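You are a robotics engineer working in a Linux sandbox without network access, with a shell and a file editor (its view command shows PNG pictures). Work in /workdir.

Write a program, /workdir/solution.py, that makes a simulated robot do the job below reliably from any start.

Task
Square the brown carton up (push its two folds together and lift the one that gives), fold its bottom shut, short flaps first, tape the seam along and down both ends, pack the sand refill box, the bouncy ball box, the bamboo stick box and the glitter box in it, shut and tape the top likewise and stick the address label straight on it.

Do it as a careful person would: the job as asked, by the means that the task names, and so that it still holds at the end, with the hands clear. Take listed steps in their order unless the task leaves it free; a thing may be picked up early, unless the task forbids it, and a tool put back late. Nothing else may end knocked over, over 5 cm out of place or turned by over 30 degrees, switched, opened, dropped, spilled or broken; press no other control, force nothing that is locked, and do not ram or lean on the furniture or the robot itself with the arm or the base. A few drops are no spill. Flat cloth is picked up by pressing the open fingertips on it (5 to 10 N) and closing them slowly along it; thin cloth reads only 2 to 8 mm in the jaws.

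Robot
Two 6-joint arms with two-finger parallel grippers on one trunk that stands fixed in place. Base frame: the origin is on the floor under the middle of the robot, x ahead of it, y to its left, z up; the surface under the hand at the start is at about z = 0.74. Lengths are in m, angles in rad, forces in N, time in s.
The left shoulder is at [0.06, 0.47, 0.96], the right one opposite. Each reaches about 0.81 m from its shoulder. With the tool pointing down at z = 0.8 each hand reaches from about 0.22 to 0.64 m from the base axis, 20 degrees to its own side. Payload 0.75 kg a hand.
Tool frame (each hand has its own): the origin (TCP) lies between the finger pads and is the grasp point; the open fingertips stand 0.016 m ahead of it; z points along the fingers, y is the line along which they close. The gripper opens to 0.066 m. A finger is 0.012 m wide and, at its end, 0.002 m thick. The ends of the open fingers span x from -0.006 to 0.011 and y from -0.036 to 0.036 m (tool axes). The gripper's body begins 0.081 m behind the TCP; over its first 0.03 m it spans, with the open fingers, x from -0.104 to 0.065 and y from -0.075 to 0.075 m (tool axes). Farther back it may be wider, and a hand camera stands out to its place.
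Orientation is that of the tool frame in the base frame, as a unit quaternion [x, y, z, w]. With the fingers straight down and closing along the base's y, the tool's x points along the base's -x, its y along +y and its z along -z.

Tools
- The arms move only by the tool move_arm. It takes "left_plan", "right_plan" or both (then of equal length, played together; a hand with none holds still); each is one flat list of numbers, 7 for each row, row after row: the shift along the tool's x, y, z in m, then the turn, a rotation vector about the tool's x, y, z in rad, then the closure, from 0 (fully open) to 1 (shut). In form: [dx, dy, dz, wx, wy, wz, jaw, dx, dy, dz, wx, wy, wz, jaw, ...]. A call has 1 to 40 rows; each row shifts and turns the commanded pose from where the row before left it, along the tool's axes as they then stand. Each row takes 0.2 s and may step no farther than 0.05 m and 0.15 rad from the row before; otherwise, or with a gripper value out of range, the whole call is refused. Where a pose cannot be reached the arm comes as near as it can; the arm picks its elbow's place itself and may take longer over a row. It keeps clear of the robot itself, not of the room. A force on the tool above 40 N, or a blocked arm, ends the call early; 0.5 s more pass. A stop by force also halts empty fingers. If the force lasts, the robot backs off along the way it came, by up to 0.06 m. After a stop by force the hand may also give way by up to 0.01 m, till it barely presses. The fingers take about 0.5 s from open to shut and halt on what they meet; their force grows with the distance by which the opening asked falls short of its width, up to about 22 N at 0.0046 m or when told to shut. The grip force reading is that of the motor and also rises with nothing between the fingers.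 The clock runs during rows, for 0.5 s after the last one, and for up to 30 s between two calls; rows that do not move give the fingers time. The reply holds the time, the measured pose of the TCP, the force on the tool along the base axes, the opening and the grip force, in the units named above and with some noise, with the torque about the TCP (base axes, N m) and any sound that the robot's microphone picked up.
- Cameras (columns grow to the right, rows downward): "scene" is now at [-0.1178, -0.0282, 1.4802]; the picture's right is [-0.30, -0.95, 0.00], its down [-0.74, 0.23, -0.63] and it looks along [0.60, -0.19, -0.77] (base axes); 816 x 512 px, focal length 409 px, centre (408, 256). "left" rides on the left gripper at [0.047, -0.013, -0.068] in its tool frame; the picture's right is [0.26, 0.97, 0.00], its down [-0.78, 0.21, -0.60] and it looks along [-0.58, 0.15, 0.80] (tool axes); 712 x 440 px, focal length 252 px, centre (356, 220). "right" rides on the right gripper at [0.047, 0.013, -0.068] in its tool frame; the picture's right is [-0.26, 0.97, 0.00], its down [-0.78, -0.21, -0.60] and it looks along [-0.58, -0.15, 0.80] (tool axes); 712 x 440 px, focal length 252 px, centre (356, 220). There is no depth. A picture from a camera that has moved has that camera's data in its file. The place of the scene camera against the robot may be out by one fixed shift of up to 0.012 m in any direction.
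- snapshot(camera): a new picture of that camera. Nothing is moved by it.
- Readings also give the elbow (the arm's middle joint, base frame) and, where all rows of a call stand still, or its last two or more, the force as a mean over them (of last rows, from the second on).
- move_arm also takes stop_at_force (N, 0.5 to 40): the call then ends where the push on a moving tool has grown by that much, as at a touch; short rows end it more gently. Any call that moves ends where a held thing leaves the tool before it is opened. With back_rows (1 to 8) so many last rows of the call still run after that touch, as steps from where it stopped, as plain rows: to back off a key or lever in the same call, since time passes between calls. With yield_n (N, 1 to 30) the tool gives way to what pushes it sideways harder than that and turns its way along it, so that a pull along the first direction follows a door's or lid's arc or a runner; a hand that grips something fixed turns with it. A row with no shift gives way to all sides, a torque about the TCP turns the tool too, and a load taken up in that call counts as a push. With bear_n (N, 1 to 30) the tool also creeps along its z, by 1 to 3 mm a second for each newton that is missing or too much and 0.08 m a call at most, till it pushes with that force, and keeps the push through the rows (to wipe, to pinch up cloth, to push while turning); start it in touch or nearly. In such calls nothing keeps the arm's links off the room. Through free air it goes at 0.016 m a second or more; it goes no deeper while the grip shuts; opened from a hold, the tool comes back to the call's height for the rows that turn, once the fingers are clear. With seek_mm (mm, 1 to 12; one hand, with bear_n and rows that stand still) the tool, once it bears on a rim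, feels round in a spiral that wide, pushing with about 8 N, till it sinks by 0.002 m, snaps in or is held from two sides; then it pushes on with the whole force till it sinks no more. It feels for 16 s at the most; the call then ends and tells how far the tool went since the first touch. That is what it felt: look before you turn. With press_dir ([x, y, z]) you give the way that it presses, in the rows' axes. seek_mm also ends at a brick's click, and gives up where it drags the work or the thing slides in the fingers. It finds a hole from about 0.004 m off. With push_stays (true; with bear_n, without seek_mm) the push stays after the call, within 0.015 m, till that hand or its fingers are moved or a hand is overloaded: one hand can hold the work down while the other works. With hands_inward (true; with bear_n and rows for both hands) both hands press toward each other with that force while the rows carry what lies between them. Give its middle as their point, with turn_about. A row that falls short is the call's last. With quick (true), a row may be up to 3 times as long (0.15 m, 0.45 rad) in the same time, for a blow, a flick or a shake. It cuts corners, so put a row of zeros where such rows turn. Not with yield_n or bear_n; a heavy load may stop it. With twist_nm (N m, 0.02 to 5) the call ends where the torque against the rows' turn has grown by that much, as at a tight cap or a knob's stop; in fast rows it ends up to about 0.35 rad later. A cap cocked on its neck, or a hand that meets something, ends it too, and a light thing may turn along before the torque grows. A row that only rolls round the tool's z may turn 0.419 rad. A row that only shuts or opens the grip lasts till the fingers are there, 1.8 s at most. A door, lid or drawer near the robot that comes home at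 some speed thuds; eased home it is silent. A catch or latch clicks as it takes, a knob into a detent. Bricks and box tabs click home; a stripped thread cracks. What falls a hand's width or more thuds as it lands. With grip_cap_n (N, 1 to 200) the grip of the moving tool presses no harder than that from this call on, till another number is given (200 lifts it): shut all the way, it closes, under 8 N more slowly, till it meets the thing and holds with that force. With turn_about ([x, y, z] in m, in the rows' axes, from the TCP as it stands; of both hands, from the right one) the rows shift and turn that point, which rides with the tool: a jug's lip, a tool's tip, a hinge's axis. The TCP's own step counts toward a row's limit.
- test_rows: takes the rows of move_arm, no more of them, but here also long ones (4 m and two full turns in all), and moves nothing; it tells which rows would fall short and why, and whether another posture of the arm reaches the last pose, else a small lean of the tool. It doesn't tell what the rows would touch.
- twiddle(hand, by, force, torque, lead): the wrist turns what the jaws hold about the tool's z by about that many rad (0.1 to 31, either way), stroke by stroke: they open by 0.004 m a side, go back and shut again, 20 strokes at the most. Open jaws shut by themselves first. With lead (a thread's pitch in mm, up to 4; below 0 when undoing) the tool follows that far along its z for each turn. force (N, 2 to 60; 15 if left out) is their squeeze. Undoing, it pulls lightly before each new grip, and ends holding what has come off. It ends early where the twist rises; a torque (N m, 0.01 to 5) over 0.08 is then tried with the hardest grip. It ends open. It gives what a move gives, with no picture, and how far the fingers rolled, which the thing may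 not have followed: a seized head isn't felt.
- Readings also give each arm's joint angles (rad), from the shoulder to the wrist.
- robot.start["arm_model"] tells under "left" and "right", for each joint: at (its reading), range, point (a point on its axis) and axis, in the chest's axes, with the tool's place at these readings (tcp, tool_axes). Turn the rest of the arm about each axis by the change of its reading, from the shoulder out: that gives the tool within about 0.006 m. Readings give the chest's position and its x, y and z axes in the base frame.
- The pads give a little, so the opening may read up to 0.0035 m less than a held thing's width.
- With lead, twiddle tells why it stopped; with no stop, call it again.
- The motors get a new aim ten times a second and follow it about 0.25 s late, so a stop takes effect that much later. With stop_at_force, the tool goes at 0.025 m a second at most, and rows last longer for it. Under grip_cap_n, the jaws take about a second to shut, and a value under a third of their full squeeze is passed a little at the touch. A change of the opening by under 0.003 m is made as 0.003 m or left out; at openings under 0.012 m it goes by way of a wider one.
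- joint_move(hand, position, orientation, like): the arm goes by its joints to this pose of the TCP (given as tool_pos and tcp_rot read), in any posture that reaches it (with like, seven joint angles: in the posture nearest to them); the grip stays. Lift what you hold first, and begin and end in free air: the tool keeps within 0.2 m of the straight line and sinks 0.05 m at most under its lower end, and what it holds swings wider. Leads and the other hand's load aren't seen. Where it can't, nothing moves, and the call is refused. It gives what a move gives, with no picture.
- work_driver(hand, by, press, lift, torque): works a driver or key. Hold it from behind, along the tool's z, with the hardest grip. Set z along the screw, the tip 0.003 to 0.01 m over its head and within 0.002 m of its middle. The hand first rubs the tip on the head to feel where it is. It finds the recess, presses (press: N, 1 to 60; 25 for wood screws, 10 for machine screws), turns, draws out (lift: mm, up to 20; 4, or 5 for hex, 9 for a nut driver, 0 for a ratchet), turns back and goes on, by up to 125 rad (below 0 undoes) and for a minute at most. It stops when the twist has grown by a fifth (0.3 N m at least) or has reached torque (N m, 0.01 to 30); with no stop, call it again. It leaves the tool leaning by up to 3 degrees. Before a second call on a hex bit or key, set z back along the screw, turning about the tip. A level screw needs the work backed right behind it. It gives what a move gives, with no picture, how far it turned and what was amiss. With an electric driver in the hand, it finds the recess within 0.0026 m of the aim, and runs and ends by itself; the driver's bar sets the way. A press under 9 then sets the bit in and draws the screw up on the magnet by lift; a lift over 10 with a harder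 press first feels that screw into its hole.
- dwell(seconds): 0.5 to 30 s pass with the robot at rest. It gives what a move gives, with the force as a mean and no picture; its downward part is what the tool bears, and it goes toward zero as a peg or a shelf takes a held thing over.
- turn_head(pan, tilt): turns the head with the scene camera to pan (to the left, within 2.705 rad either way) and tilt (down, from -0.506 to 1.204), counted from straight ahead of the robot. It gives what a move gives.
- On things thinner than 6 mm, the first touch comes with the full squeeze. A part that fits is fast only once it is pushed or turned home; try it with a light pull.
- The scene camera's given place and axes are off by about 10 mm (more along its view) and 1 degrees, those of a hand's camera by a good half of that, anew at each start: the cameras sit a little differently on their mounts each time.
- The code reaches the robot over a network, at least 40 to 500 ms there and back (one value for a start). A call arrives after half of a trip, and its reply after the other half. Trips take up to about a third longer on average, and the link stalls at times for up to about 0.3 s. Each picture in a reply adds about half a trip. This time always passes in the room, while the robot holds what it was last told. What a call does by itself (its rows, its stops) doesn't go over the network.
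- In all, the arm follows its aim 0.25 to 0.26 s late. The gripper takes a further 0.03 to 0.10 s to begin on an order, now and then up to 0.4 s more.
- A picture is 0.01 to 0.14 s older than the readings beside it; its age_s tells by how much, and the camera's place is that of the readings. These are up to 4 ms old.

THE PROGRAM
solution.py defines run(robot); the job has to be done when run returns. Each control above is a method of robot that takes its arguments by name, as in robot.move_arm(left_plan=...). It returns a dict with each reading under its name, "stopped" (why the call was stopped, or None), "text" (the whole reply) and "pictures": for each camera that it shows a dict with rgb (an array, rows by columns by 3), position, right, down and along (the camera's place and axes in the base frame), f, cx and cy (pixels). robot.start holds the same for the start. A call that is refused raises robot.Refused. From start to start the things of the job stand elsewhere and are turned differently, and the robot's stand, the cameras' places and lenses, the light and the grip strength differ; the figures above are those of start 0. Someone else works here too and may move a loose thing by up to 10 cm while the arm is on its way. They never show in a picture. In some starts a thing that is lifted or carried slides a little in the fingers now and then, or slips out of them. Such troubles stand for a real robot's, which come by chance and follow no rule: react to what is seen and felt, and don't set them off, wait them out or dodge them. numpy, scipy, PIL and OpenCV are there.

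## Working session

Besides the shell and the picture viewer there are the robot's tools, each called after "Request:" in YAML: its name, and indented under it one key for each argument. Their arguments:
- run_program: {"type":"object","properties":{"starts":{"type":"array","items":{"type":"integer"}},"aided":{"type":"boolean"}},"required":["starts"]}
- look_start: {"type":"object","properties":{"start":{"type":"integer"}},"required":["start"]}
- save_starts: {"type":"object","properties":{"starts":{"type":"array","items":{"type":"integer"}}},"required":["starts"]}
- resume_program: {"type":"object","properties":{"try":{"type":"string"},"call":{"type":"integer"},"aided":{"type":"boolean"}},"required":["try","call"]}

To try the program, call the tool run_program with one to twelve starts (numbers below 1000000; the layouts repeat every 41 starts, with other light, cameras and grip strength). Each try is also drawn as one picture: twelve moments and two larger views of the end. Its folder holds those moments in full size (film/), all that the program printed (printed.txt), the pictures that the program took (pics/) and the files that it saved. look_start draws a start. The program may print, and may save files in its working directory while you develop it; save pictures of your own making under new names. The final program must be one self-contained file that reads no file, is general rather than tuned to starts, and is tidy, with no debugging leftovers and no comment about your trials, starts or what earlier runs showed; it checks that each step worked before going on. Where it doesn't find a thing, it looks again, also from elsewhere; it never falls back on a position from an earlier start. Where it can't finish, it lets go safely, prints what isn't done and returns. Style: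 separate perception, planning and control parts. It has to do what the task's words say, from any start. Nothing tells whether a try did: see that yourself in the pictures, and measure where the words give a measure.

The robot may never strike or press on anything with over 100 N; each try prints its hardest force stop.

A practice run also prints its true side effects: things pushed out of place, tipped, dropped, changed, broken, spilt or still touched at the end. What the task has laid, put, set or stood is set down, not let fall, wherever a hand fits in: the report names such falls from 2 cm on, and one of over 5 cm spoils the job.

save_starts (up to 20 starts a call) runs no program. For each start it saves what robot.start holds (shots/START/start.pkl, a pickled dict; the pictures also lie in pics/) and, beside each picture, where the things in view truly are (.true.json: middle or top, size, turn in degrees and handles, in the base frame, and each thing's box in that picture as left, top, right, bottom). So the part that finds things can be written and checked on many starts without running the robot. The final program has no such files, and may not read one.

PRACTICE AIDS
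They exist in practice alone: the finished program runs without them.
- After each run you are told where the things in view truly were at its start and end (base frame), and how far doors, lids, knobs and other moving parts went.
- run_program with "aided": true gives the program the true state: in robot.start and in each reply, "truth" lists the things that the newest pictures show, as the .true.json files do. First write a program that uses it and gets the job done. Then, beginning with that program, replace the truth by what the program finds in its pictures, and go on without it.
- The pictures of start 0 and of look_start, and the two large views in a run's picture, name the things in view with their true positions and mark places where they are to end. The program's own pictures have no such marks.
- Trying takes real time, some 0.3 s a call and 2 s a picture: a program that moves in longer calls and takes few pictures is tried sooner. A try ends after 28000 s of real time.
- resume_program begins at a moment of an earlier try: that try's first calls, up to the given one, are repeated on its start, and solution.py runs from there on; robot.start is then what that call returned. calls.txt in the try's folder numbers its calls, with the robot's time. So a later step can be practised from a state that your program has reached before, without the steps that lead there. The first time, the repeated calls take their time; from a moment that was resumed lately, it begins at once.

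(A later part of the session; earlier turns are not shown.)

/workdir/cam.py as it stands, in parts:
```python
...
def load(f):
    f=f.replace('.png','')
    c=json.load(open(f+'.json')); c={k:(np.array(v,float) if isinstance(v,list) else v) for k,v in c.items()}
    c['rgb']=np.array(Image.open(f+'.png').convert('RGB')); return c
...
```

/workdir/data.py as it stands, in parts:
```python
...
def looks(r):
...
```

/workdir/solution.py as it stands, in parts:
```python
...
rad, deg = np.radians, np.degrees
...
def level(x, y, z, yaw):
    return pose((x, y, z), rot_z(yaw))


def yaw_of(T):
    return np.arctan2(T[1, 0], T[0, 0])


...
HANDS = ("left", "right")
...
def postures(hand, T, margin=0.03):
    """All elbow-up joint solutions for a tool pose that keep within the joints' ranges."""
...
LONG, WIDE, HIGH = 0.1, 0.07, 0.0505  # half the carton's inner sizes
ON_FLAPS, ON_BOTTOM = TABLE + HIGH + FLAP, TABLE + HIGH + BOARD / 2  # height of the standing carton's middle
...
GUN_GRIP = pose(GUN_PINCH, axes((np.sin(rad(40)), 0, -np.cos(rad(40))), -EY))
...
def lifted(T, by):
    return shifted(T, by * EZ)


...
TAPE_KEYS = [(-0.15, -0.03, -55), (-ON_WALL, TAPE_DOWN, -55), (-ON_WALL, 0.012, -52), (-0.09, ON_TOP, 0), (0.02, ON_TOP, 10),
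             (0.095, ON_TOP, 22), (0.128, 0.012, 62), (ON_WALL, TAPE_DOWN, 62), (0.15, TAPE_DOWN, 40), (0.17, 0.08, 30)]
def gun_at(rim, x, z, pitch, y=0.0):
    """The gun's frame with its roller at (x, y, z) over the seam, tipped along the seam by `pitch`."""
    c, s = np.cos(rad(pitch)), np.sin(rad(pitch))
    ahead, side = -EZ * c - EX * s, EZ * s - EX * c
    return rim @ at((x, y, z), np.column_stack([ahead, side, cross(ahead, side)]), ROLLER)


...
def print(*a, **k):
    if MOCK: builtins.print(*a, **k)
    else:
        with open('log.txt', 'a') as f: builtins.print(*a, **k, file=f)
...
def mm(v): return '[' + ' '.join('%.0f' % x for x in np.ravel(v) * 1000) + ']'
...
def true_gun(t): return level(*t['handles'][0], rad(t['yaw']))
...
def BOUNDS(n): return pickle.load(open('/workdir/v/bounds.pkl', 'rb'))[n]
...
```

```bash
cd /workdir && sed -n 1,300p src/see.py
```

```text
# ---------------------------------------------------- perception: pictures

COLOURS = {"card": (-60, 26, 0.17), "tape": (-60, 20, 0.56), "red": (-12, 20, 0.3), "blue": (135, 35, 0.2),
           "green": (-138, 42, 0.11), "purple": (52, 32, 0.17), "table": (-130, 36, 0.09)}  # hue, its tolerance, least saturation
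BOX_COLOURS = {SAND: "red", BALL: "blue", BAMBOO: "green", GLITTER: "purple"}
CALIBRATION = {"left": slice(0, 12), "right": slice(12, 24), "scene": slice(24, 30)}  # joint offsets, then the camera's mount
CALIBRATION_SPREAD = np.r_[np.tile(np.repeat((0.015, 0.05, 0.004, 0.01), 3), 2), np.repeat((0.013, 0.018), 3)]
FINGER = np.array([[x, y, z] for z, xs, ys in ((0.019, (-0.009, 0.013), (-0.003, 0.006)), (-0.045, (-0.024, 0.024), (-0.003, 0.03)))
                   for x in xs for y in ys])
FINGER_ROOT = np.array(list(product((-0.045, 0.02), (0.0, 0.055), (-0.045, -0.066))))
HAND_CAMERA, HAND_CAMERA_AXIS = vec(0.047, 0, -0.068), vec(-0.59, 0, 0.81)
STAND_EDGE = np.array(list(product((0.125, 0.191), (-0.7, 0.7), (STAND - 0.01, STAND + 0.003))))


def ramp(v, width):
    return np.clip(v / width + 0.5, 0, 1)


def twist(v):
    return pose(v[:3], turn(v[3:]))


def sample(image, uv):
    uv = np.asarray(uv, np.float32) - 0.5
    return cv2.remap(image, uv[..., 0], uv[..., 1], cv2.INTER_LINEAR, borderMode=cv2.BORDER_REPLICATE)


class View:
    """A picture, where it was taken from, and what the robot hides in it."""

    def __init__(self, camera, reading, calibration, loads):
        picture = reading["pictures"][camera]
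        self.camera, self.f, self.centre = camera, picture["f"], vec(picture["cx"], picture["cy"])
        self.given = pose(picture["position"], axes(picture["along"], picture["down"]))
        self.joints = {hand: joints_of(reading, hand) for hand in HANDS}
        self.openings = {hand: reading[hand + "_opening"] for hand in HANDS}
        self.rgb = cv2.GaussianBlur(np.asarray(picture["rgb"], np.float32), (0, 0), 0.7)
        red, green, blue = np.moveaxis(np.log(self.rgb + 8), 2, 0)
        self.hue, self.saturation = deg(np.arctan2(blue - green, red - green)), np.hypot(blue - green, red - green)
        self.brightness, self.masks, self.loads = self.rgb.max(axis=2), {}, loads
        self.calibrate(calibration)

    def placed(self, calibration):
        """The way from the base frame into the camera's."""
        own = calibration[CALIBRATION[self.camera]]
        T = self.given @ twist(own[-6:])
        if self.camera in HANDS:
            q = self.joints[self.camera]
            T = forward(self.camera, q + own[:6]) @ inv(forward(self.camera, q)) @ T
        return inv(T)

    def calibrate(self, calibration):
        self.inward = self.placed(calibration)
        self.blind = self.painted(apply(self.inward, [STAND_EDGE] if self.camera == "scene" else np.zeros((0, 8, 3))))
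        for hand in HANDS:
            q = self.joints[hand] + calibration[CALIBRATION[hand]][:6]
            T, elbow, wrist, _ = chain(hand, q)
            fingers = [(part + (0, self.openings[hand] / 2, 0)) * (1, s, 1) for s in (1, -1) for part in (FINGER, FINGER_ROOT)]
            self.blind |= self.painted(apply(self.inward @ T, fingers))
            if hand != self.camera:
                links = [[*(a + (b - a) * s), 0.04] for a, b in ((wrist, elbow), (elbow, SHOULDER[hand])) for s in np.linspace(0, 1, 9)]
                balls = np.vstack([arm_balls(hand, q, self.loads[hand])[7:], links])
                self.blind |= self.painted(apply(self.inward, balls[:, None, :3] + CORNERS * (0.85 * balls[:, 3] + 0.004)[:, None, None]))
        self.blind[[0, -1]] = self.blind[:, [0, -1]] = 1

    def pixels(self, points):
        """Pixels of points in the camera's frame."""
        return self.centre + self.f * points[..., :2] / np.maximum(points[..., 2:], 0.004)

    def on_plane(self, uv, z):
        """The point at height z that is seen at a pixel."""
        T = inv(self.inward)
        ray = T[:3, :3] @ (*((uv - self.centre) / self.f), 1)
        return T[:3, 3] + ray * (z - T[2, 3]) / ray[2]

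    def painted(self, parts, shrink=1):
        """A mask of convex parts that are given in the camera's frame."""
        mask = np.zeros([n // shrink for n in self.hue.shape], np.uint8)
        parts = parts[parts[..., 2].max(axis=1) > 0.01]
        for corners in np.clip((self.pixels(parts) / shrink - 0.5) * 8, -1e5, 1e5).astype(np.int32):
            cv2.fillConvexPoly(mask, cv2.convexHull(corners), 1, shift=3)
        return mask

    def mask(self, colour):
        """How surely each pixel belongs to a thing of the colour."""
        if colour not in self.masks:
            if colour == "white":
                mask = ramp(0.15 - self.saturation, 0.08) * ramp(self.brightness - 135, 50)
            else:
                hue, tolerance, least = COLOURS[colour]
                mask = ramp(tolerance - np.abs(wrap(self.hue - hue, 360)), 10) * ramp(self.saturation - least, 0.08)
            if colour == "green":
                greenness = -self.saturation * np.cos(rad(self.hue))
                pale = mask * (greenness < 0.25)
                table = (cv2.blur(greenness * pale, (45, 45)) + 0.003) / (cv2.blur(pale, (45, 45)) + 0.02)
                mask *= ramp(greenness - table - 0.075, 0.05)
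            if colour == "table":
                mask *= 1 - self.mask("green")
            elif colour == "card":
                mask = np.maximum(mask, ramp(self.rgb[..., 0] - 250, 6) * ramp(self.saturation - 0.03, 0.04))
            elif colour in BOX_COLOURS.values():
                mask = np.maximum(mask, 0.8 * self.filled(mask, 25 if colour == "green" else 5))
            self.masks[colour] = mask.astype(np.float32)
        return self.masks[colour]

    @staticmethod
    def filled(mask, bridge):
        """The patches of a mask, joined over gaps of so many pixels, together with the print that they enclose."""
        solid = cv2.morphologyEx((mask > 0.5).astype(np.uint8), cv2.MORPH_OPEN, np.ones((2, 2))) if bridge > 5 else mask > 0.5
        closed = cv2.morphologyEx(solid.astype(np.uint8), cv2.MORPH_CLOSE, np.ones((bridge, bridge)))
        hulls = np.zeros_like(closed)
        for contour in cv2.findContours(closed, cv2.RETR_EXTERNAL, cv2.CHAIN_APPROX_SIMPLE)[0]:
            hull = cv2.convexHull(contour)
            if cv2.contourArea(contour) > 0.2 * cv2.contourArea(hull) > 5:
                cv2.fillConvexPoly(hulls, hull, 1)
        return cv2.erode(hulls, np.ones((3, 3)))

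    def overlap(self, shapes):
        """How well the shapes (colour, parts) cover pixels of their colours, in pixels."""
        total = 0.0
        for colour, parts in shapes:
            if (colour, 2) not in self.masks:
                worth = (1.25 * self.mask(colour) - 0.25 - 0.75 * self.mask("table")) * (1 - self.blind)
                self.masks[colour, 2] = cv2.resize(worth, None, fx=0.5, fy=0.5, interpolation=cv2.INTER_AREA)
            covered = self.painted(apply(self.inward, parts), 2)
            total += 4 * cv2.mean(self.masks[colour, 2], covered)[0] * cv2.countNonZero(covered)
        return total

    def blobs(self, colour):
        """The middles of the largest patches of a colour."""
        mask = cv2.morphologyEx(((self.mask(colour) > 0.5) & (self.blind == 0)).astype(np.uint8), cv2.MORPH_CLOSE, np.ones((5, 5)))
        if colour == "card":
            mask = cv2.morphologyEx(mask, cv2.MORPH_OPEN, np.ones((17, 17)))
        _, _, stats, middles = cv2.connectedComponentsWithStats(mask)
        return [middles[i] + 0.5 for i in 1 + np.argsort(-stats[1:, cv2.CC_STAT_AREA]) if stats[i, cv2.CC_STAT_AREA] > 30]


# ------------------------------------------------ perception: fitting shapes

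class Outline:
    """Points on the visible outline of convex parts (in the camera's frame), and the picture's edges near them."""

    def __init__(self, view, colour, parts, spacing=0.006, only=None):
        self.view, self.colour = view, colour
        i, j = np.triu_indices(parts.shape[1], 1)
        planes = np.cross(parts[:, i], parts[:, j])
        planes /= np.linalg.norm(planes, axis=2, keepdims=True) + 1e-12
        sides = planes @ parts.transpose(0, 2, 1)
        facing = (sides.max(axis=2) < 1e-7).astype(int) - (sides.min(axis=2) > -1e-7)
        part, edge = np.nonzero(facing if only is None else facing * (np.arange(len(parts)) == only)[:, None])
        counts = np.round(np.linalg.norm(parts[part, i[edge]] - parts[part, j[edge]], axis=1) / spacing - 0.2).astype(int)
        share = np.concatenate([np.zeros(0)] + [(np.arange(n) + 0.5) / n for n in counts])
        part, edge = np.repeat(part, counts), np.repeat(edge, counts)
        self.part, self.ends, self.share = part, (i[edge], j[edge]), share[:, None]
        outward, points = planes[part, edge] * facing[part, edge, None], self.points(parts)
        uv, (rows, columns) = view.pixels(points), view.blind.shape
        seen = (points[:, 2] > 0.03) & (view.blind[np.clip(uv[:, 1], 0, rows - 1).astype(int), np.clip(uv[:, 0], 0, columns - 1).astype(int)] == 0)
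        behind = np.full(len(part), np.inf)
        if len(parts) > 1:
            behind = self.depth_behind(parts, points + outward * (0.002 + 1.5 * points[:, 2:] / view.f))
        keep = seen & (behind > 0.012)
        self.part, self.ends, self.share = part[keep], (i[edge][keep], j[edge][keep]), self.share[keep]
        self.uv, self.depth, self.outer = uv[keep], points[keep, 2], np.isinf(behind[keep])
        self.normal = outward[keep, :2] / np.linalg.norm(outward[keep, :2], axis=1, keepdims=True)

    def points(self, parts):
        return parts[..., self.part, self.ends[0], :] * (1 - self.share) + parts[..., self.part, self.ends[1], :] * self.share

    @staticmethod
    def depth_behind(slabs, points):
        """How far behind each point its line of sight first meets one of the slabs."""
        into = np.linalg.inv((slabs[:, [4, 2, 1]] - slabs[:, :1]) / 2)
        origin, ray = -slabs.mean(axis=1, keepdims=True) @ into, points @ into + 1e-12
        a, b = (-1 - origin) / ray, (1 - origin) / ray
        enter, leave = np.minimum(a, b).max(axis=2), np.maximum(a, b).min(axis=2)
        return (np.where((enter < leave) & (leave > 0), enter, np.inf).min(axis=0) - 1) * np.linalg.norm(points, axis=1)

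    def match(self, reach):
        """For each point: how many pixels farther out the best edge within reach lies, and how clear it is (0 to 1)."""
        view, reach = self.view, int(reach)
        if len(self.uv) == 0:
            return np.zeros(0), np.zeros(0)
        across = np.arange(-reach - 4, reach + 5)
        lines = self.uv[:, None] + across[:, None] * self.normal[:, None]
        beside = (self.normal[:, ::-1] * (1.5, -1.5))[:, None]
        rgb, own, table = (sum(sample(image, lines + k * beside) for k in (-1, 0, 1)) / 3
                           for image in (view.rgb, view.mask(self.colour), view.mask("table")))
        step = np.linalg.norm(rgb[:, 2:] - rgb[:, :-2], axis=2) / (rgb[:, 1:-1].mean(axis=2) + 60)
        inside, outside = np.maximum(own[:, :-8], own[:, 2:-6]), np.minimum(own[:, 6:-2], own[:, 8:])
        change = inside * (1 - outside) * (0.5 + 0.5 * table[:, 6:-2]) * (1 - table[:, 2:-6])
        clear = (1 - np.exp(-step[:, 3:-3] / 0.15)) * np.where(self.outer[:, None], change, 0.6)
        clear *= (sample(view.blind, lines)[:, 4:-4] == 0) & (step[:, 3:-3] >= np.maximum(step[:, 2:-4], step[:, 4:-2]))
        best, rows = np.argmax(clear * np.exp(-0.7 * (across[4:-4] / reach) ** 2), axis=1), np.arange(len(lines))
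        a, b, c = (step[rows, best + k] for k in (2, 3, 4))
        return best - reach + np.clip(0.5 * (c - a) / np.maximum(2 * b - a - c, 1e-6), -0.5, 0.5), clear[rows, best]

    def agreement(self, within=0.002):
        """For each point: whether a clear edge lies on it."""
        offset, clear = self.match(4 + 1000 * within)
        return (clear > 0.12) & (np.abs(offset) < 1 + within * self.view.f / self.depth)


def refine(sights, x, spread, reaches):
    """Fit the numbers x to the pictures' edges. `sights(x)` lists (view, colour, parts in the camera's frame)."""
    free, first, x = np.nonzero(spread)[0], np.array(x, float), np.array(x, float)
    for reach in reaches:
        tries = [sights(x)] + [sights(x + 0.01 * spread * (np.arange(len(x)) == i)) for i in free]
        rows = []
        for k, sight in enumerate(tries[0]):
            outline, view = Outline(*sight), sight[0]
            offset, clear = outline.match(reach * (0.5 if view.camera == "scene" else 1) + 1)
            moved = ((view.pixels(outline.points(np.array([t[k][2] for t in tries[1:]]))) - outline.uv) * outline.normal).sum(axis=2)
            noise = np.hypot(0.6, np.where(outline.outer, 0.001, 0.003) * view.f / outline.depth)
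            rows.append(np.column_stack([100 * moved.T / noise[:, None], offset / noise, 0.1 * reach / noise, clear * (clear > 0.1)]))
        rows = np.vstack(rows)
        J, miss, slack, clear = rows[:, :-3], *rows[:, -3:].T
        change, prior = np.zeros(len(free)), (x - first)[free] / spread[free]
        for soft in (4, 2, 1, 1):
            weight = 0.15 * clear / (1 + ((miss - J @ change) / (soft * (1 + slack))) ** 2)
            change = np.linalg.solve(J.T @ (weight[:, None] * J) + np.eye(len(free)), J.T @ (weight * miss) - prior)
        x[free] += change * spread[free]
    return x


def climb(score, x, step):
    """A nearby x with a higher score."""
    x, step, best, halvings = np.array(x, float), np.array(step, float), score(x), 0
    for _ in range(16):
        before = best
        for i, sign in product(np.nonzero(step)[0], (1, -1)):
            y = x + sign * step * (np.arange(len(x)) == i)
            best, x = max((best, x), (score(y), y), key=lambda k: k[0])
        if best == before:
            step, halvings = step / 2, halvings + 1
            if halvings == 3:
                break
    return x


class Model:
    """A thing that is built from a few numbers; for a thing that lies loose the first three are its x, y and yaw."""

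    def __init__(self, build, shapes_of, x, spread):
        self.build, self.shapes_of, self.x, self.spread = build, shapes_of, np.array(x, float), np.array(spread, float)

    def thing(self):
        return self.build(self.x)

    def shapes(self, x):
        return self.shapes_of(self.build(x))

    def sights(self, views, x):
        shapes = self.shapes(x)
        return [(view, colour, apply(view.inward, parts)) for view in views for colour, parts in shapes]

    def fit(self, views, reaches=(24, 12, 6, 4)):
        self.x = refine(partial(self.sights, views), self.x, self.spread, reaches)
        return self

    def support(self, views):
        """The share of the outline that the pictures bear out; low where little of it is in view."""
        outlines = [Outline(*sight) for sight in self.sights(views, self.x)]
        agree = np.concatenate([outline.agreement()[outline.outer] for outline in outlines])
        return agree.sum() / (len(agree) + 6)

    def merit(self, views):
        """The support, and half as much again where the thing's colours fill its outline."""
        shapes = self.shapes(self.x)
        area = sum((view.painted(apply(view.inward, parts)) > view.blind).sum() for view in views for _, parts in shapes)
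        return self.support(views) + 0.5 * sum(view.overlap(shapes) for view in views) / (area + 50)

    def search(self, views, places, yaws):
        """Take the place and yaw at which the thing best covers its colours."""
        def score(x):
            shapes = self.shapes(x)
            return sum(view.overlap(shapes) * (1 if view.camera == "scene" else 0.1) for view in views)

        seeds = sorted((np.r_[place[:2], yaw, self.x[3:]] for place in places for yaw in yaws), key=score)[-2:]
        step = np.r_[0.012, 0.012, 0.12, np.zeros(len(self.x) - 3)]
        step[3:4] = 0.5 * self.spread[3:4]
        self.x = max((climb(score, seed, step) for seed in seeds), key=score)
        return self

    def scan(self, views, index, values, part):
        """Take the value of one number at which most of a part's outline meets edges."""
        def score(value):
            x = np.where(np.arange(len(self.x)) == index, value, self.x)
            outlines = [Outline(*sight, only=part) for sight in self.sights(views, x)]
            return sum((outline.agreement(0.005) - 0.5).sum() for outline in outlines)

        self.x[index] = max(values, key=lambda v: score(v) - ((v - self.x[index]) / self.spread[index]) ** 2)


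def prism(middle, radius, *heights):
    return np.array([[[*(middle[:2] + radius * vec(np.cos(a), np.sin(a))), z]
                      for z in heights for a in np.linspace(0, 2 * np.pi, 24, endpoint=False)]])
```

```bash
cd /workdir && sed -n 300,570p src/see.py; cat /tmp/x60.py
```

```text
ROLL = vec(0.129, 0.0272, 0)
GUN_SHAPES = [("red", CORNERS[None] * (0.0636, 0.0095, 0.015) + (0.005, 0.001, 0)), ("red", prism(ROLL, 0.038, 0.024)),
              ("tape", prism(ROLL, 0.053, -0.025, 0.024))]
PLACE_SPREAD = (0.03, 0.03, 0.3)


def numbers(frame):
    return [frame[0, 3], frame[1, 3], yaw_of(frame)]


def gun_shapes(frame):
    return [(colour, apply(frame, parts)) for colour, parts in GUN_SHAPES]


def gun_model(frame):
    return Model(lambda x: level(x[0], x[1], GUN_Z, x[2]) @ pose(-ROLL), gun_shapes, numbers(frame @ pose(ROLL)), PLACE_SPREAD)


def held_gun_model(frame, over_table):
    """The gun as it may have slid and drooped in the fingers; over the bare table the roll's pale rim shows too."""
    def shapes(T):
        return gun_shapes(T) + [("card", gun_shapes(T)[-1][1])] * over_table

    return Model(lambda x: frame @ pose(GUN_PINCH) @ twist(x) @ pose(-GUN_PINCH), shapes, 0.08 * over_table * np.eye(6)[4],
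                 (0.005, 0.001, 0.004, 0.015, 0.15 if over_table else 0.06, 0.015))


def label_model(frame):
    corners = CORNERS[None, ::2] * LABEL_HALF
    return Model(lambda x: level(x[0], x[1], frame[2, 3], wrap(x[2], np.pi)), lambda T: [("white", apply(T, corners))],
                 numbers(frame), PLACE_SPREAD)


def box_model(name, box):
    return Model(lambda x: Box(level(x[0], x[1], box.frame[2, 3], x[2]), box.size),
                 lambda b: [(BOX_COLOURS[name], b.corners()[None])], numbers(box.frame), PLACE_SPREAD)


def carton_model(carton, skew_spread=0.04, flap_spread=4):
    def lying(x):
        return Carton.lying_on(level(x[0], x[1], TABLE, x[2]) @ pose(WIDE * np.cos(x[3]) * EY), x[3])

    def standing(x):
        return Carton(level(x[0], x[1], carton.frame[2, 3], x[2]), x[3], [x[4:], carton.flaps[1]])

    def shapes(c):
        return [("card", c.panels())]

    if carton.lies():
        return Model(lying, shapes, [*carton.frame[:2, 3], yaw_of(carton.ground()), carton.skew], (*PLACE_SPREAD, skew_spread))
    return Model(standing, shapes, [*numbers(carton.frame), carton.skew, *carton.flaps[0]],
                 np.r_[PLACE_SPREAD, skew_spread, np.ones(4) * flap_spread])


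def found(views, model_for, colour, z, yaws, most=4, within=lambda place: True):
    """The best fit of a thing to any patch of its colour in the robot's reach, as (merit, model)."""
    best, places = (-np.inf, None), []
    for place in (view.on_plane(uv, z) for view in views for uv in view.blobs(colour)[:3 * most]):
        if -0.15 < place[0] < 0.74 and -0.74 < place[1] < 0.45 and within(place) and all(np.linalg.norm(place - p) > 0.03 for p in places):
            places.append(place)
    for place in places[:most]:
        model = model_for().search(views, [place], yaws).fit(views, (10, 6, 4))
        best = max(best, (model.merit(views), model), key=lambda k: k[0])
    return best


def slot_darkness(view, ground):
    """How dark the flat carton is where the slots between its upper flaps should be."""
    x, y = np.meshgrid(np.r_[np.linspace(-0.11, -0.06, 8), np.linspace(0.06, 0.11, 8)], np.linspace(-0.052, -0.028, 25))
    uv = view.pixels(apply(view.inward @ ground, np.dstack([x, y, np.full(x.shape, 0.01)])))
    shade, seen = sample(view.brightness, uv), sample(view.blind, uv).max(axis=0) == 0
    return (1 - shade.min(axis=0) / np.median(shade, axis=0))[seen].sum() / (seen.sum() + 1)


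def table_bounds(view):
    """The x of the table's near edge and of the foot of the leaflet, and the y of the table's left edge."""
    xs, ys = np.arange(0.18, 0.85, 0.003), np.arange(-0.6, 0.5, 0.003)
    x, y = np.meshgrid(xs, ys, indexing="ij")
    uv = view.pixels(apply(view.inward, np.dstack([x, y, np.full(x.shape, TABLE)])))
    table = cv2.morphologyEx((sample(view.mask("table"), uv) > 0.5).astype(np.uint8), cv2.MORPH_OPEN, np.ones((3, 3)))
    _, patches, stats, _ = cv2.connectedComponentsWithStats(table)
    if len(stats) < 2:
        raise Trouble("the table is not in sight")
    main = patches == 1 + np.argmax(stats[1:, cv2.CC_STAT_AREA])
    front, left = xs[np.argmax(main.sum(axis=1) > 25)], ys[::-1][np.argmax(main.sum(axis=0)[::-1] > 25)]
    ends = (table * x).max(axis=0)[(ys > left - 0.6) & (ys < left - 0.25)]
    return front, np.median(ends), left


def calibrated(views, models, calibration):
    """Fit the calibration and the things' places to many pictures at once."""
    cuts = np.cumsum([len(calibration)] + [len(model.x) for model in models])[:-1]
    last = {}

    def remembered(key, function, x):
        if key not in last or not np.array_equal(last[key][0], x):
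            last[key] = x, function()
        return last[key][1]

    def sights(x):
        own, *rest = np.split(x, cuts)
        shapes = [shape for model, y in zip(models, rest) for shape in remembered(model, partial(model.shapes, y), y)]
        inward = [remembered(view, partial(view.placed, own), own[CALIBRATION[view.camera]]) for view in views]
        return [(view, colour, apply(T, parts)) for view, T in zip(views, inward) for colour, parts in shapes]

    x = refine(sights, np.concatenate([calibration] + [model.x for model in models]),
               np.concatenate([CALIBRATION_SPREAD] + [model.spread for model in models]), (45, 30, 18, 10, 6, 4, 3))
    calibration, *rest = np.split(x, cuts)
    for model, y in zip(models, rest):
        model.x = y
    return calibration


# --------------------------------------------- perception: keeping up to date

HEAD_PAN, HEAD_TILT = -0.15, 1.0
FLAT = rad(2)


def yaws_to(end, step):
    return rad(np.arange(0, end, step))


def find_flat_carton(views):
    flat = Carton.lying_on(pose(TABLE * EZ), FLAT)
    merit, model = found(views, partial(carton_model, flat, 0.005), "card", TABLE, yaws_to(180, 15))
    if model is not None:
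        turned = model.x + np.pi * (np.arange(4) == 2)
        model.x = max((model.x, turned), key=lambda x: slot_darkness(views[0], model.build(x).ground()))
    return merit, model


def find_gun(views):
    return found(views, partial(gun_model, np.eye(4)), "tape", GUN_Z + 0.01, yaws_to(360, 20))


def find_label(views):
    merit, model = found(views, partial(label_model, pose(LABEL_Z * EZ)), "white", LABEL_Z, yaws_to(180, 20), 6,
                         lambda p: p[0] > 0.35 and p[1] > -0.3)
    return merit - 0.45, model


def find_box(views, name, floors=(TABLE,), tumbled=False):
    """A box on one of the floors; `tumbled` allows for any face being up."""
    a, b, c = BOX_SIZES[name]
    fits = [found(views, partial(box_model, name, Box(pose((z + size[2] / 2) * EZ), size)), BOX_COLOURS[name], z + 0.02,
                  yaws_to(180, 20), within=lambda p: (p[0] < 0.187) == (z == STAND))
            for z in floors for size in [(a, b, c), (a, c, b), (b, c, a)][:3 if tumbled else 1]]
    return max(fits, key=lambda k: k[0])


class Eyes:
    """Takes the pictures and keeps the room's record of the things up to date."""

    SURE = 0.55

    def __init__(self, robot, rig, room):
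        self.robot, self.rig, self.room = robot, rig, room
        self.calibration = np.zeros(len(CALIBRATION_SPREAD))

    def view(self, camera, hide_loads=True):
        reading = {**self.rig.reading, **self.robot.snapshot(camera=camera)}
        return View(camera, reading, self.calibration, {hand: self.rig.arms[hand].load if hide_loads else None for hand in HANDS})

    def views_of(self, point):
        """Pictures from the head, and from each hand that is near the point and faces it."""
        def faces(T):
            way = apply(inv(T), point) - HAND_CAMERA
            return np.linalg.norm(way) < 0.38 and unit(way) @ HAND_CAMERA_AXIS > 0.55

        return [self.view(camera) for camera in ["scene"] + [hand for hand in HANDS if faces(self.rig.pose(hand))]]

    def record(self, models):
        room, things = self.room, {name: model.thing() for name, model in models.items()}
        room.carton, room.gun, room.feeder = (things.get(name) for name in ("carton", "gun", "label"))
        room.boxes = {name: things[name] for name in BOX_SIZES if name in things}

    def survey(self, stand_back):
        """Find all things, and calibrate the arms and cameras on them."""
        finders = {"carton": find_flat_carton, "gun": find_gun, "label": find_label,
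                   **{name: partial(find_box, name=name) for name in BOX_SIZES}}
        missing = list(finders)
        for attempt, pan in enumerate((0, 0, 0.15, -0.15)):
            self.robot.turn_head(pan=HEAD_PAN + pan, tilt=HEAD_TILT)
            stand_back()
            first = self.view("scene")
            self.room.table_front, self.room.leaflet_front, self.room.table_left = table_bounds(first)
            fits = {name: find([first]) for name, find in finders.items()}
            models = {name: model for name, (merit, model) in fits.items() if merit > 0.65}
            if "carton" not in models:
                continue
            self.record(models)
            views = self.hand_views(stand_back, 6 + attempt)
            views.insert(0, self.view("scene"))
            if any(model.support(views[:1]) < 0.5 * model.support([first]) for model in models.values()):
                continue
            calibration = calibrated(views, list(models.values()), self.calibration)
            for view in views:
                view.calibrate(calibration)
            models = {name: models[name] if name in models and models[name].support(views) > self.SURE else find(views)[1]
                      for name, find in finders.items()}
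            missing = [name for name, model in models.items() if model is None or model.support(views) < 0.45]
            if not missing:
                self.calibration = calibration
                for hand in HANDS:
                    self.rig.set_offset(hand, calibration[CALIBRATION[hand]][:6])
                self.room.table_front, self.room.leaflet_front, self.room.table_left = table_bounds(views[0])
                return self.record(models)
        raise Trouble(f"the {' and the '.join(missing)} cannot be found")

    def hand_views(self, stand_back, count):
        rig, views = self.rig, []
        blocks = np.vstack([self.room.blocks(), [block(np.eye(4), (0.18, -1, 0), (1.2, 0.5, 0.785))]])
        for hand in HANDS:
            for q in survey_postures(hand, self.room.carton.frame[:3, 3], blocks, rig.arms[hand].aim, count):
                with suppress(Trouble):
                    rig.travel(blocks, **{hand: q})
                views.append(self.view(hand))
            stand_back()
        return views

    def followed(self, name, views, models, find):
        """The model that fits best where it was expected; failing that, the thing is searched for afresh."""
        model = max((model.fit(views) for model in models), key=lambda m: m.merit(views))
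        if model.support(views) < self.SURE:
            model = max([model] + [m for m in find(views)[1:] if m is not None], key=lambda m: m.merit(views))
        if model.support(views) < 0.3:
            raise Trouble(f"the {name} is not in sight")
        return model

    def carton(self, skews=(), flaps=()):
        """The carton, which may have been opened to one of the skews, or have had the listed flaps folded."""
        old = self.room.carton
        guesses = [Carton.lying_on(old.ground(), skew) for skew in skews] or [old]
        views, spread = self.views_of(old.frame[:3, 3]), 0.1 if skews else 0.04

        def search(views):
            places = [shifted(old.frame, (x, y, 0))[:3, 3] for x, y in product(np.linspace(-0.1, 0.1, 5), repeat=2)]
            models = [carton_model(guess, spread) for guess in guesses]
            return [None] + [m.search(views[:1], places, m.x[2] + vec(-0.5, 0, 0.5)).fit(views) for m in models]

        model = self.followed("carton", views, [carton_model(guess, spread) for guess in guesses], search)
        for k in flaps:
            model.scan(views, 4 + k, np.arange(-42, 100, 6), 3 * k + 1)
        self.room.carton = model.fit(views, (6, 4)).thing()
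        return self.room.carton

    def box(self, name):
        old = self.room.boxes[name]
        find = partial(find_box, name=name, floors=(TABLE, STAND), tumbled=True)
        self.room.boxes[name] = box = self.followed(name, self.views_of(old.frame[:3, 3]), [box_model(name, old)], find).thing()
        if box.frame[:3, 0] @ old.frame[:3, 0] < 0:
            box.frame = box.frame @ level(0, 0, 0, np.pi)
        return box

    def gun(self):
        self.room.gun = self.followed("tape gun", self.views_of(apply(self.room.gun, ROLL)), [gun_model(self.room.gun)], find_gun).thing()
        return self.room.gun

    def grip_on_gun(self, grip, over_table):
        """The tool's pose in the frame of the gun that it holds."""
        tool, views = self.rig.pose("right"), [self.view(camera, False) for camera in ("right", "scene")]
        views[0].blind[1:-1, 1:-1] = 0
        return inv(held_gun_model(tool @ inv(grip), over_table).fit(views, (40, 24, 12, 8, 4, 4)).thing()) @ tool

    def label(self):
        self.room.feeder = self.followed("label", self.views_of(self.room.feeder[:3, 3]), [label_model(self.room.feeder)], find_label).thing()
        return self.room.feeder
def gun_test(self):
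    rig, room = self.rig, self.room
    for tilt, along, z in ((40, .05, .004), (40, .05, .008), (34, .053, .004), (34, .053, .008), (28, .055, .004), (34, .053, -.004), (44,.05,.007)):
        H = pose((along, 0, z), axes((np.sin(rad(tilt)), 0, -np.cos(rad(tilt))), -EY))
        rig.set_jaw("right", JAW_SPAN); grip = room.gun @ H
        try: self.reach(("gun", "table"), right=[(None, [backed(grip, 0.05), grip, lifted(grip, 0.07)])])
        except Trouble as w: print(w); continue
        grip = self.eyes.gun() @ H
        rig.go(right=backed(grip, 0.035)); rig.settle("right"); rig.go(right=grip, shift=0.015); rig.settle("right"); rig.grip(right=0)
        print('variant', tilt, along, z, 'e', mm(rig.pose('right')[:3, 3] - grip[:3, 3]))
        rig.go(right=lifted(grip, 0.07), shift=0.015)
        new = self.eyes.grip_on_gun(H, True); put = room.gun @ new
        rig.go(right=lifted(put, 0.015)); rig.go(right=lifted(put, 0.001), shift=0.005); rig.grip(right=0.05); rig.go(right=backed(put, 0.05))
Job.steps = lambda s: [("look", s.look_round), ("gun", partial(gun_test, s))]
```

```bash
cd /workdir && cat mock.py mall.sh r1.py data.py | head -150; ls runs | tail -20; grep -h "grasp_force\|grip" runs/059_start*/calls.txt | head -5; head -c 600 runs/059_start1/calls.txt
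```

```text
"""kinematic dry run: python3 mock.py START..."""
import os,sys,pickle,json,numpy as np
from scipy.spatial.transform import Rotation
os.environ['MOCK']='1'
import solution as S
class Mock:
    class Refused(Exception): pass
    def __init__(s,n):
        s.start=pickle.load(open(f'shots/{n}/start.pkl','rb')); s.t=0; s.o=dict(s.start,text='heard: rip',stopped=None,pictures={}); s.n=0
        s.T={h:S.pose(s.o[h+'_tool_pos'],Rotation.from_quat(s.o[h+'_tcp_rot']).as_matrix()) for h in S.HANDS}
        s.q={h:S.joints_of(s.o,h) for h in s.T}; s.job=None
    def move_arm(s,**kw):
        s.n+=1
        for h in s.T:
            if h+'_plan' not in kw: continue
            rows=np.array(kw[h+'_plan']).reshape(-1,7); assert 1<=len(rows)<=40
            for i,r in enumerate(rows):
                assert np.linalg.norm(r[:3])<=0.05 and np.linalg.norm(r[3:6])<=0.15,r
                s.T[h]=s.T[h]@S.pose(r[:3],S.turn(r[3:6]))
                q=S.inverse(h,s.T[h],s.q[h],0.0)
                if q is None: print('!! UNREACHABLE',h,'call',s.n,'row',i,s.T[h][:3,3].round(3),s.T[h][:3,2].round(2))
                else:
                    if np.abs(q-s.q[h]).max()>0.6: print('!! JUMP',h,'call',s.n,'row',i,s.q[h].round(2),q.round(2))
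                    s.q[h]=q
            s.o[h+'_tool_pos']=list(s.T[h][:3,3]); s.o[h+'_tcp_rot']=list(Rotation.from_matrix(s.T[h][:3,:3]).as_quat())
            s.o[h+'_joint angles']=list(np.insert(s.q[h]*S.JOINT_SIGN[h],2,0)); s.o[h+'_opening']=round(0.066*(1-rows[-1,6]),3) or 0.047
        sep=S.separation(*[S.arm_balls(h,s.q[h]) for h in s.T])
        if sep<0.005: print('!! CLOSE %.3f'%sep,'call',s.n)
        s.t+=0.7+0.2*len(rows); s.o['t']=s.t
        return dict(s.o)
    def joint_move(s,hand,position,orientation,like):
        s.T[hand]=S.pose(position,Rotation.from_quat(orientation).as_matrix()); s.q[hand]=np.delete(like,2)*S.JOINT_SIGN[hand]; s.t+=2; print('   jump',hand)
        return s.move_arm(**{hand+'_plan':[0]*6+[1-s.o[hand+'_opening']/0.066]})
    def dwell(s,seconds): s.t+=seconds; s.o['t']=s.t; return dict(s.o)
    def __getattr__(s,k): return lambda **kw: dict(s.o)
if __name__=='__main__':
    import io,contextlib
    S.CFG.update(truth=True,resume=None,stop=int(os.environ.get('STOP',99)))
    _c=S.Rig.begin
    def begin(rig,blocks,work,options,goals):
        m={h:round(float(S.choose(h,o,work,rig.arms[h].aim)[0]),2) for h,o in options.items()}
        if min(m.values())<0.45: print('   low merit',m)
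        return _c(rig,blocks,work,options,goals)
    S.Rig.begin=begin
    _p=S.Rig.press
    def press(rig,hand,poses,point,force):
        r=_p(rig,hand,poses,point,force); room=rig.room
        if np.ndim(force)>1: return r
        pass; g=poses[-1]@S.inv(poses[0])@room.carton.ground(); print(*(('   dragged',hand,S.mm(g[:2,3]),round(S.deg(S.yaw_of(g)))) if force[2]<-7 else ('   nudged',hand,S.mm((poses[-1]-poses[0])[:2,3])))); return r
    S.Rig.press=press
    _i=S.Job.__init__
    def init(j,r): _i(j,r); j.rig.room=j.room
    S.Job.__init__=init
    S.Taping.where=lambda s:S.vec(s.key[0],0,s.key[1])
    verbose='-v' in sys.argv
    for n in [int(a) for a in sys.argv[1:] if a!='-v']:
        m=Mock(n); b=io.StringIO()
        try:
            with contextlib.redirect_stdout(b): S.run(m)
        finally:
            L=b.getvalue().splitlines()
            if verbose: print('\n'.join(L))
            else:
                out=[]; step=''
                for l in L:
                    if l.startswith('## '): step=l.split()[1]
                    elif 'jump' not in l and 'dragged' not in l: out.append(step+':'+' '.join(l.split())[:150])
                print(n,'t',round(m.t),' | '.join(out[:14]))
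#!/bin/bash
cd /workdir; (timeout 550 python3 mock.py $(seq 0 2 30) > /tmp/m0.txt 2>&1 & timeout 550 python3 mock.py $(seq 1 2 29) > /tmp/m1.txt 2>&1; wait); cat /tmp/m0.txt /tmp/m1.txt | sort -n | sed "s/low merit/lm/g; s/'//g" | cut -c1-300
import pickle,numpy as np,solution as S
from solution import *
from builtins import print
D=pickle.load(open('runs/060_start0/states.pkl','rb')); d=pickle.loads(D[6]['state']); room=Room(); room.__dict__.update(d['room'])
B=room.blocks('carton','gun','table')
def drooped(a): g=GUN_GRIP[:3,3]; return inv(pose(g,rot_y(rad(a)))@pose(-g))@GUN_GRIP
def c(m): return ' .123456789#'[0 if m<=0 else 1+int(m*10)] 
tilts=(-15,-10,-5,0,5,11)
print('yaw 115..150 by 5; effective tilt',[40+t for t in tilts],'left hand')
for z in (ON_FLAPS,ON_BOTTOM):
  for x,y in product((0.35,0.37,0.39),(-0.09,-0.12,-0.15)):
    rims=[level(x,y,z+HIGH,rad(a)) for a in range(115,151,5)]
    print('%.2f'%z,x,'%5.2f'%y,'|'.join(''.join(c(best_merit('right',[gun_at(r,*k)@drooped(dr) for k in TAPE_KEYS],B)) for r in rims) for dr in tilts),'||',
      ''.join(c(min(best_merit('left',[hold_beside_seam(r,0)],B),best_merit('left',[hold_longs(r,0)],B))) for r in rims),'|',
      ''.join(c(min([best_merit('left',[press_short(r,35),press_short(r,106)]+[pinch_far(r,a) for a in (-25,25,68)],B)]+[best_merit(h,[push_short(r,h,a) for a in (-25,60,125)],B) for h in HANDS])) for r in rims))
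import pickle,glob,os,numpy as np,cv2,solution
def looks(r):
    L=[]; f=open(f'runs/{r}/looks.pkl','rb')
    while True:
        try: L.append(pickle.load(f))
        except EOFError: break
    files=[p for p in sorted(glob.glob(f'runs/{r}/pics/*.png')) if not os.path.basename(p).startswith('000')]
    files=files[len(files)-len(L):]
    for l,p in zip(L,files): l['file']=p; assert l['camera'] in p,(l['camera'],p)
    S=solution; last={h:S.aside(np.array([0,0,0,0,1.,0])) for h in S.HANDS}
    for i,l in enumerate(L):
        if 'left_joint angles' in l['reading']: continue
        q=dict(last)
        for m in L[max(0,i-2):i+3]:
            h=m['camera']
            if h!='scene' and (m is l or (abs(m['n']-l['n'])<=2 and 'carton' in m['tag'] and 'carton' in l['tag'])):
                p=m['pic']; T=S.pose(p['position'],S.axes(p['along'],p['down']))@S.inv(CAM[h]); P=S.postures(h,T,-0.1)
                if P: q[h]=min(P,key=lambda a:abs(a[3])+abs(a[5])+9*(a[4]<0)*(m['step']==0))
        for h in S.HANDS: l['reading'][h+'_joint angles']=np.insert(q[h]*S.JOINT_SIGN[h],2,0); l['reading'][h+'_opening']=0.066
    return L
CAM={h:solution.pose([0.047,-s*0.013,-0.068],solution.axes([-0.58,s*0.15,0.8],[-0.78,s*0.21,-0.6])) for h,s in (('left',1),('right',-1))}
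def rgb(l): return cv2.imread(l['file'])[...,::-1].copy()
import json
def reading(l): return dict(l['reading'],pictures={l['camera']:dict(l['pic'],rgb=rgb(l))})
def view(l,cal=np.zeros(30),loads=None): return solution.View(l['camera'],reading(l),cal,loads or dict(left=None,right=None))
def truth(r,L=None):
    n=int(r.split('start')[1]); T={}
    if os.path.exists(f'shots/{n}'): T={t['name']:t for c in ('scene','left','right') for t in json.load(open(f'shots/{n}/pics/000_{c}.true.json'))['things']}
    for l in L or []:
        for t in l['reading'].get('truth') or []: T[t['name']]=t
    return T
def draw(v,sights,reach=4,zoom=1):
    im=np.clip(v.rgb,0,255).astype(np.uint8)[...,::-1].copy(); im[v.blind>0]=im[v.blind>0]*0.7+np.array([70,0,0])
    im=cv2.resize(im,None,fx=zoom,fy=zoom,interpolation=cv2.INTER_CUBIC)
    for s in sights:
        if s[0] is not v: continue
        o=solution.Outline(*s); off,c=o.match(reach); ok=o.agreement()
        for uv,n,d,cc,k,outer in zip(o.uv,o.normal,off,c,ok,o.outer):
            p=lambda u:tuple(((u*zoom-0.5)*8).astype(int))
            if cc>0.1: cv2.line(im,p(uv),p(uv+n*d),(0,255,255),1,cv2.LINE_AA,3)
            cv2.circle(im,p(uv),8,((0,160,0) if outer else (255,120,0)) if k else (0,0,255),-1,cv2.LINE_AA,3)
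    return im
def sheet(ims,cols,f='/tmp/a.png',scale=1):
    h=max(i.shape[0] for i in ims); w=max(i.shape[1] for i in ims); ims=[np.pad(i,((0,h-i.shape[0]),(0,w-i.shape[1]),(0,0))) for i in ims]; ims+=[ims[0]*0]*(-len(ims)%cols)
    cv2.imwrite(f,cv2.resize(np.vstack([np.hstack(ims[i:i+cols]) for i in range(0,len(ims),cols)]),None,fx=scale,fy=scale,interpolation=cv2.INTER_AREA))
051_start12
052_start12
053_start12
054_start12
055_start12
056_start0
056_start1
056_start14
056_start22
056_start28
056_start8
057_start8
058_start8
059_start0
059_start1
059_start20
059_start22
059_start28
059_start8
060_start0
1 1.3 s turn_head
2 4.8 s move_arm
3 5.0 s snapshot
4 9.0 s move_arm
5 9.2 s snapshot
6 11.7 s move_arm
7 11.8 s snapshot
8 16.2 s move_arm
9 16.4 s snapshot
10 20.0 s move_arm
11 20.2 s snapshot
12 22.4 s move_arm
13 22.6 s snapshot
14 30.8 s move_arm
15 31.0 s snapshot
16 34.0 s move_arm
17 37.7 s move_arm
18 37.8 s snapshot
19 41.9 s move_arm
20 42.1 s snapshot
21 45.7 s move_arm
22 45.9 s snapshot
23 51.6 s move_arm
24 51.8 s snapshot
25 54.6 s move_arm
26 54.8 s snapshot
27 57.7 s move_arm
28 57.9 s snapshot
29 60.9 s move_arm
30 61.0 s snapshot
31 69.3 s move_arm
32 69.5 s snapshot
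33 69
```

```bash
cd /workdir && cat > g1.py <<'E'
from solution import *
import json, pickle
for n in range(31):
    T = {t['name']: t for c in ('scene','left','right') for t in json.load(open(f'shots/{n}/pics/000_{c}.true.json'))['things']}
    if 'red tape gun' not in T: print(n, 'none'); continue
    g = true_gun(T['red tape gun'])
    print(n, mm(g[:2,3]), '%.0f' % deg(yaw_of(g)), [np.round(q,2) for q in postures('right', g @ GUN_GRIP)], np.round(BOUNDS(n),2))
for h in (ON_FLAPS, ON_BOTTOM):
    rim = lifted(level(0.37,-0.125,h,rad(131)), HIGH)
    for k in TAPE_KEYS: print(k, [np.round(q,2) for q in postures('right', gun_at(rim,*k) @ GUN_GRIP)])
for r in ('059_start0','059_start1','059_start8','059_start22','059_start28'):
    f = open(f'runs/{r}/looks.pkl','rb'); m = [0,0]
    for i in range(200):
        try: d = pickle.load(f)
        except EOFError: break
        m = np.maximum(m, [d['reading'][h+'_grasp_force'] for h in HANDS])
    print(r, m)
E
timeout 100 python3 g1.py
```

```text
(no output)
```

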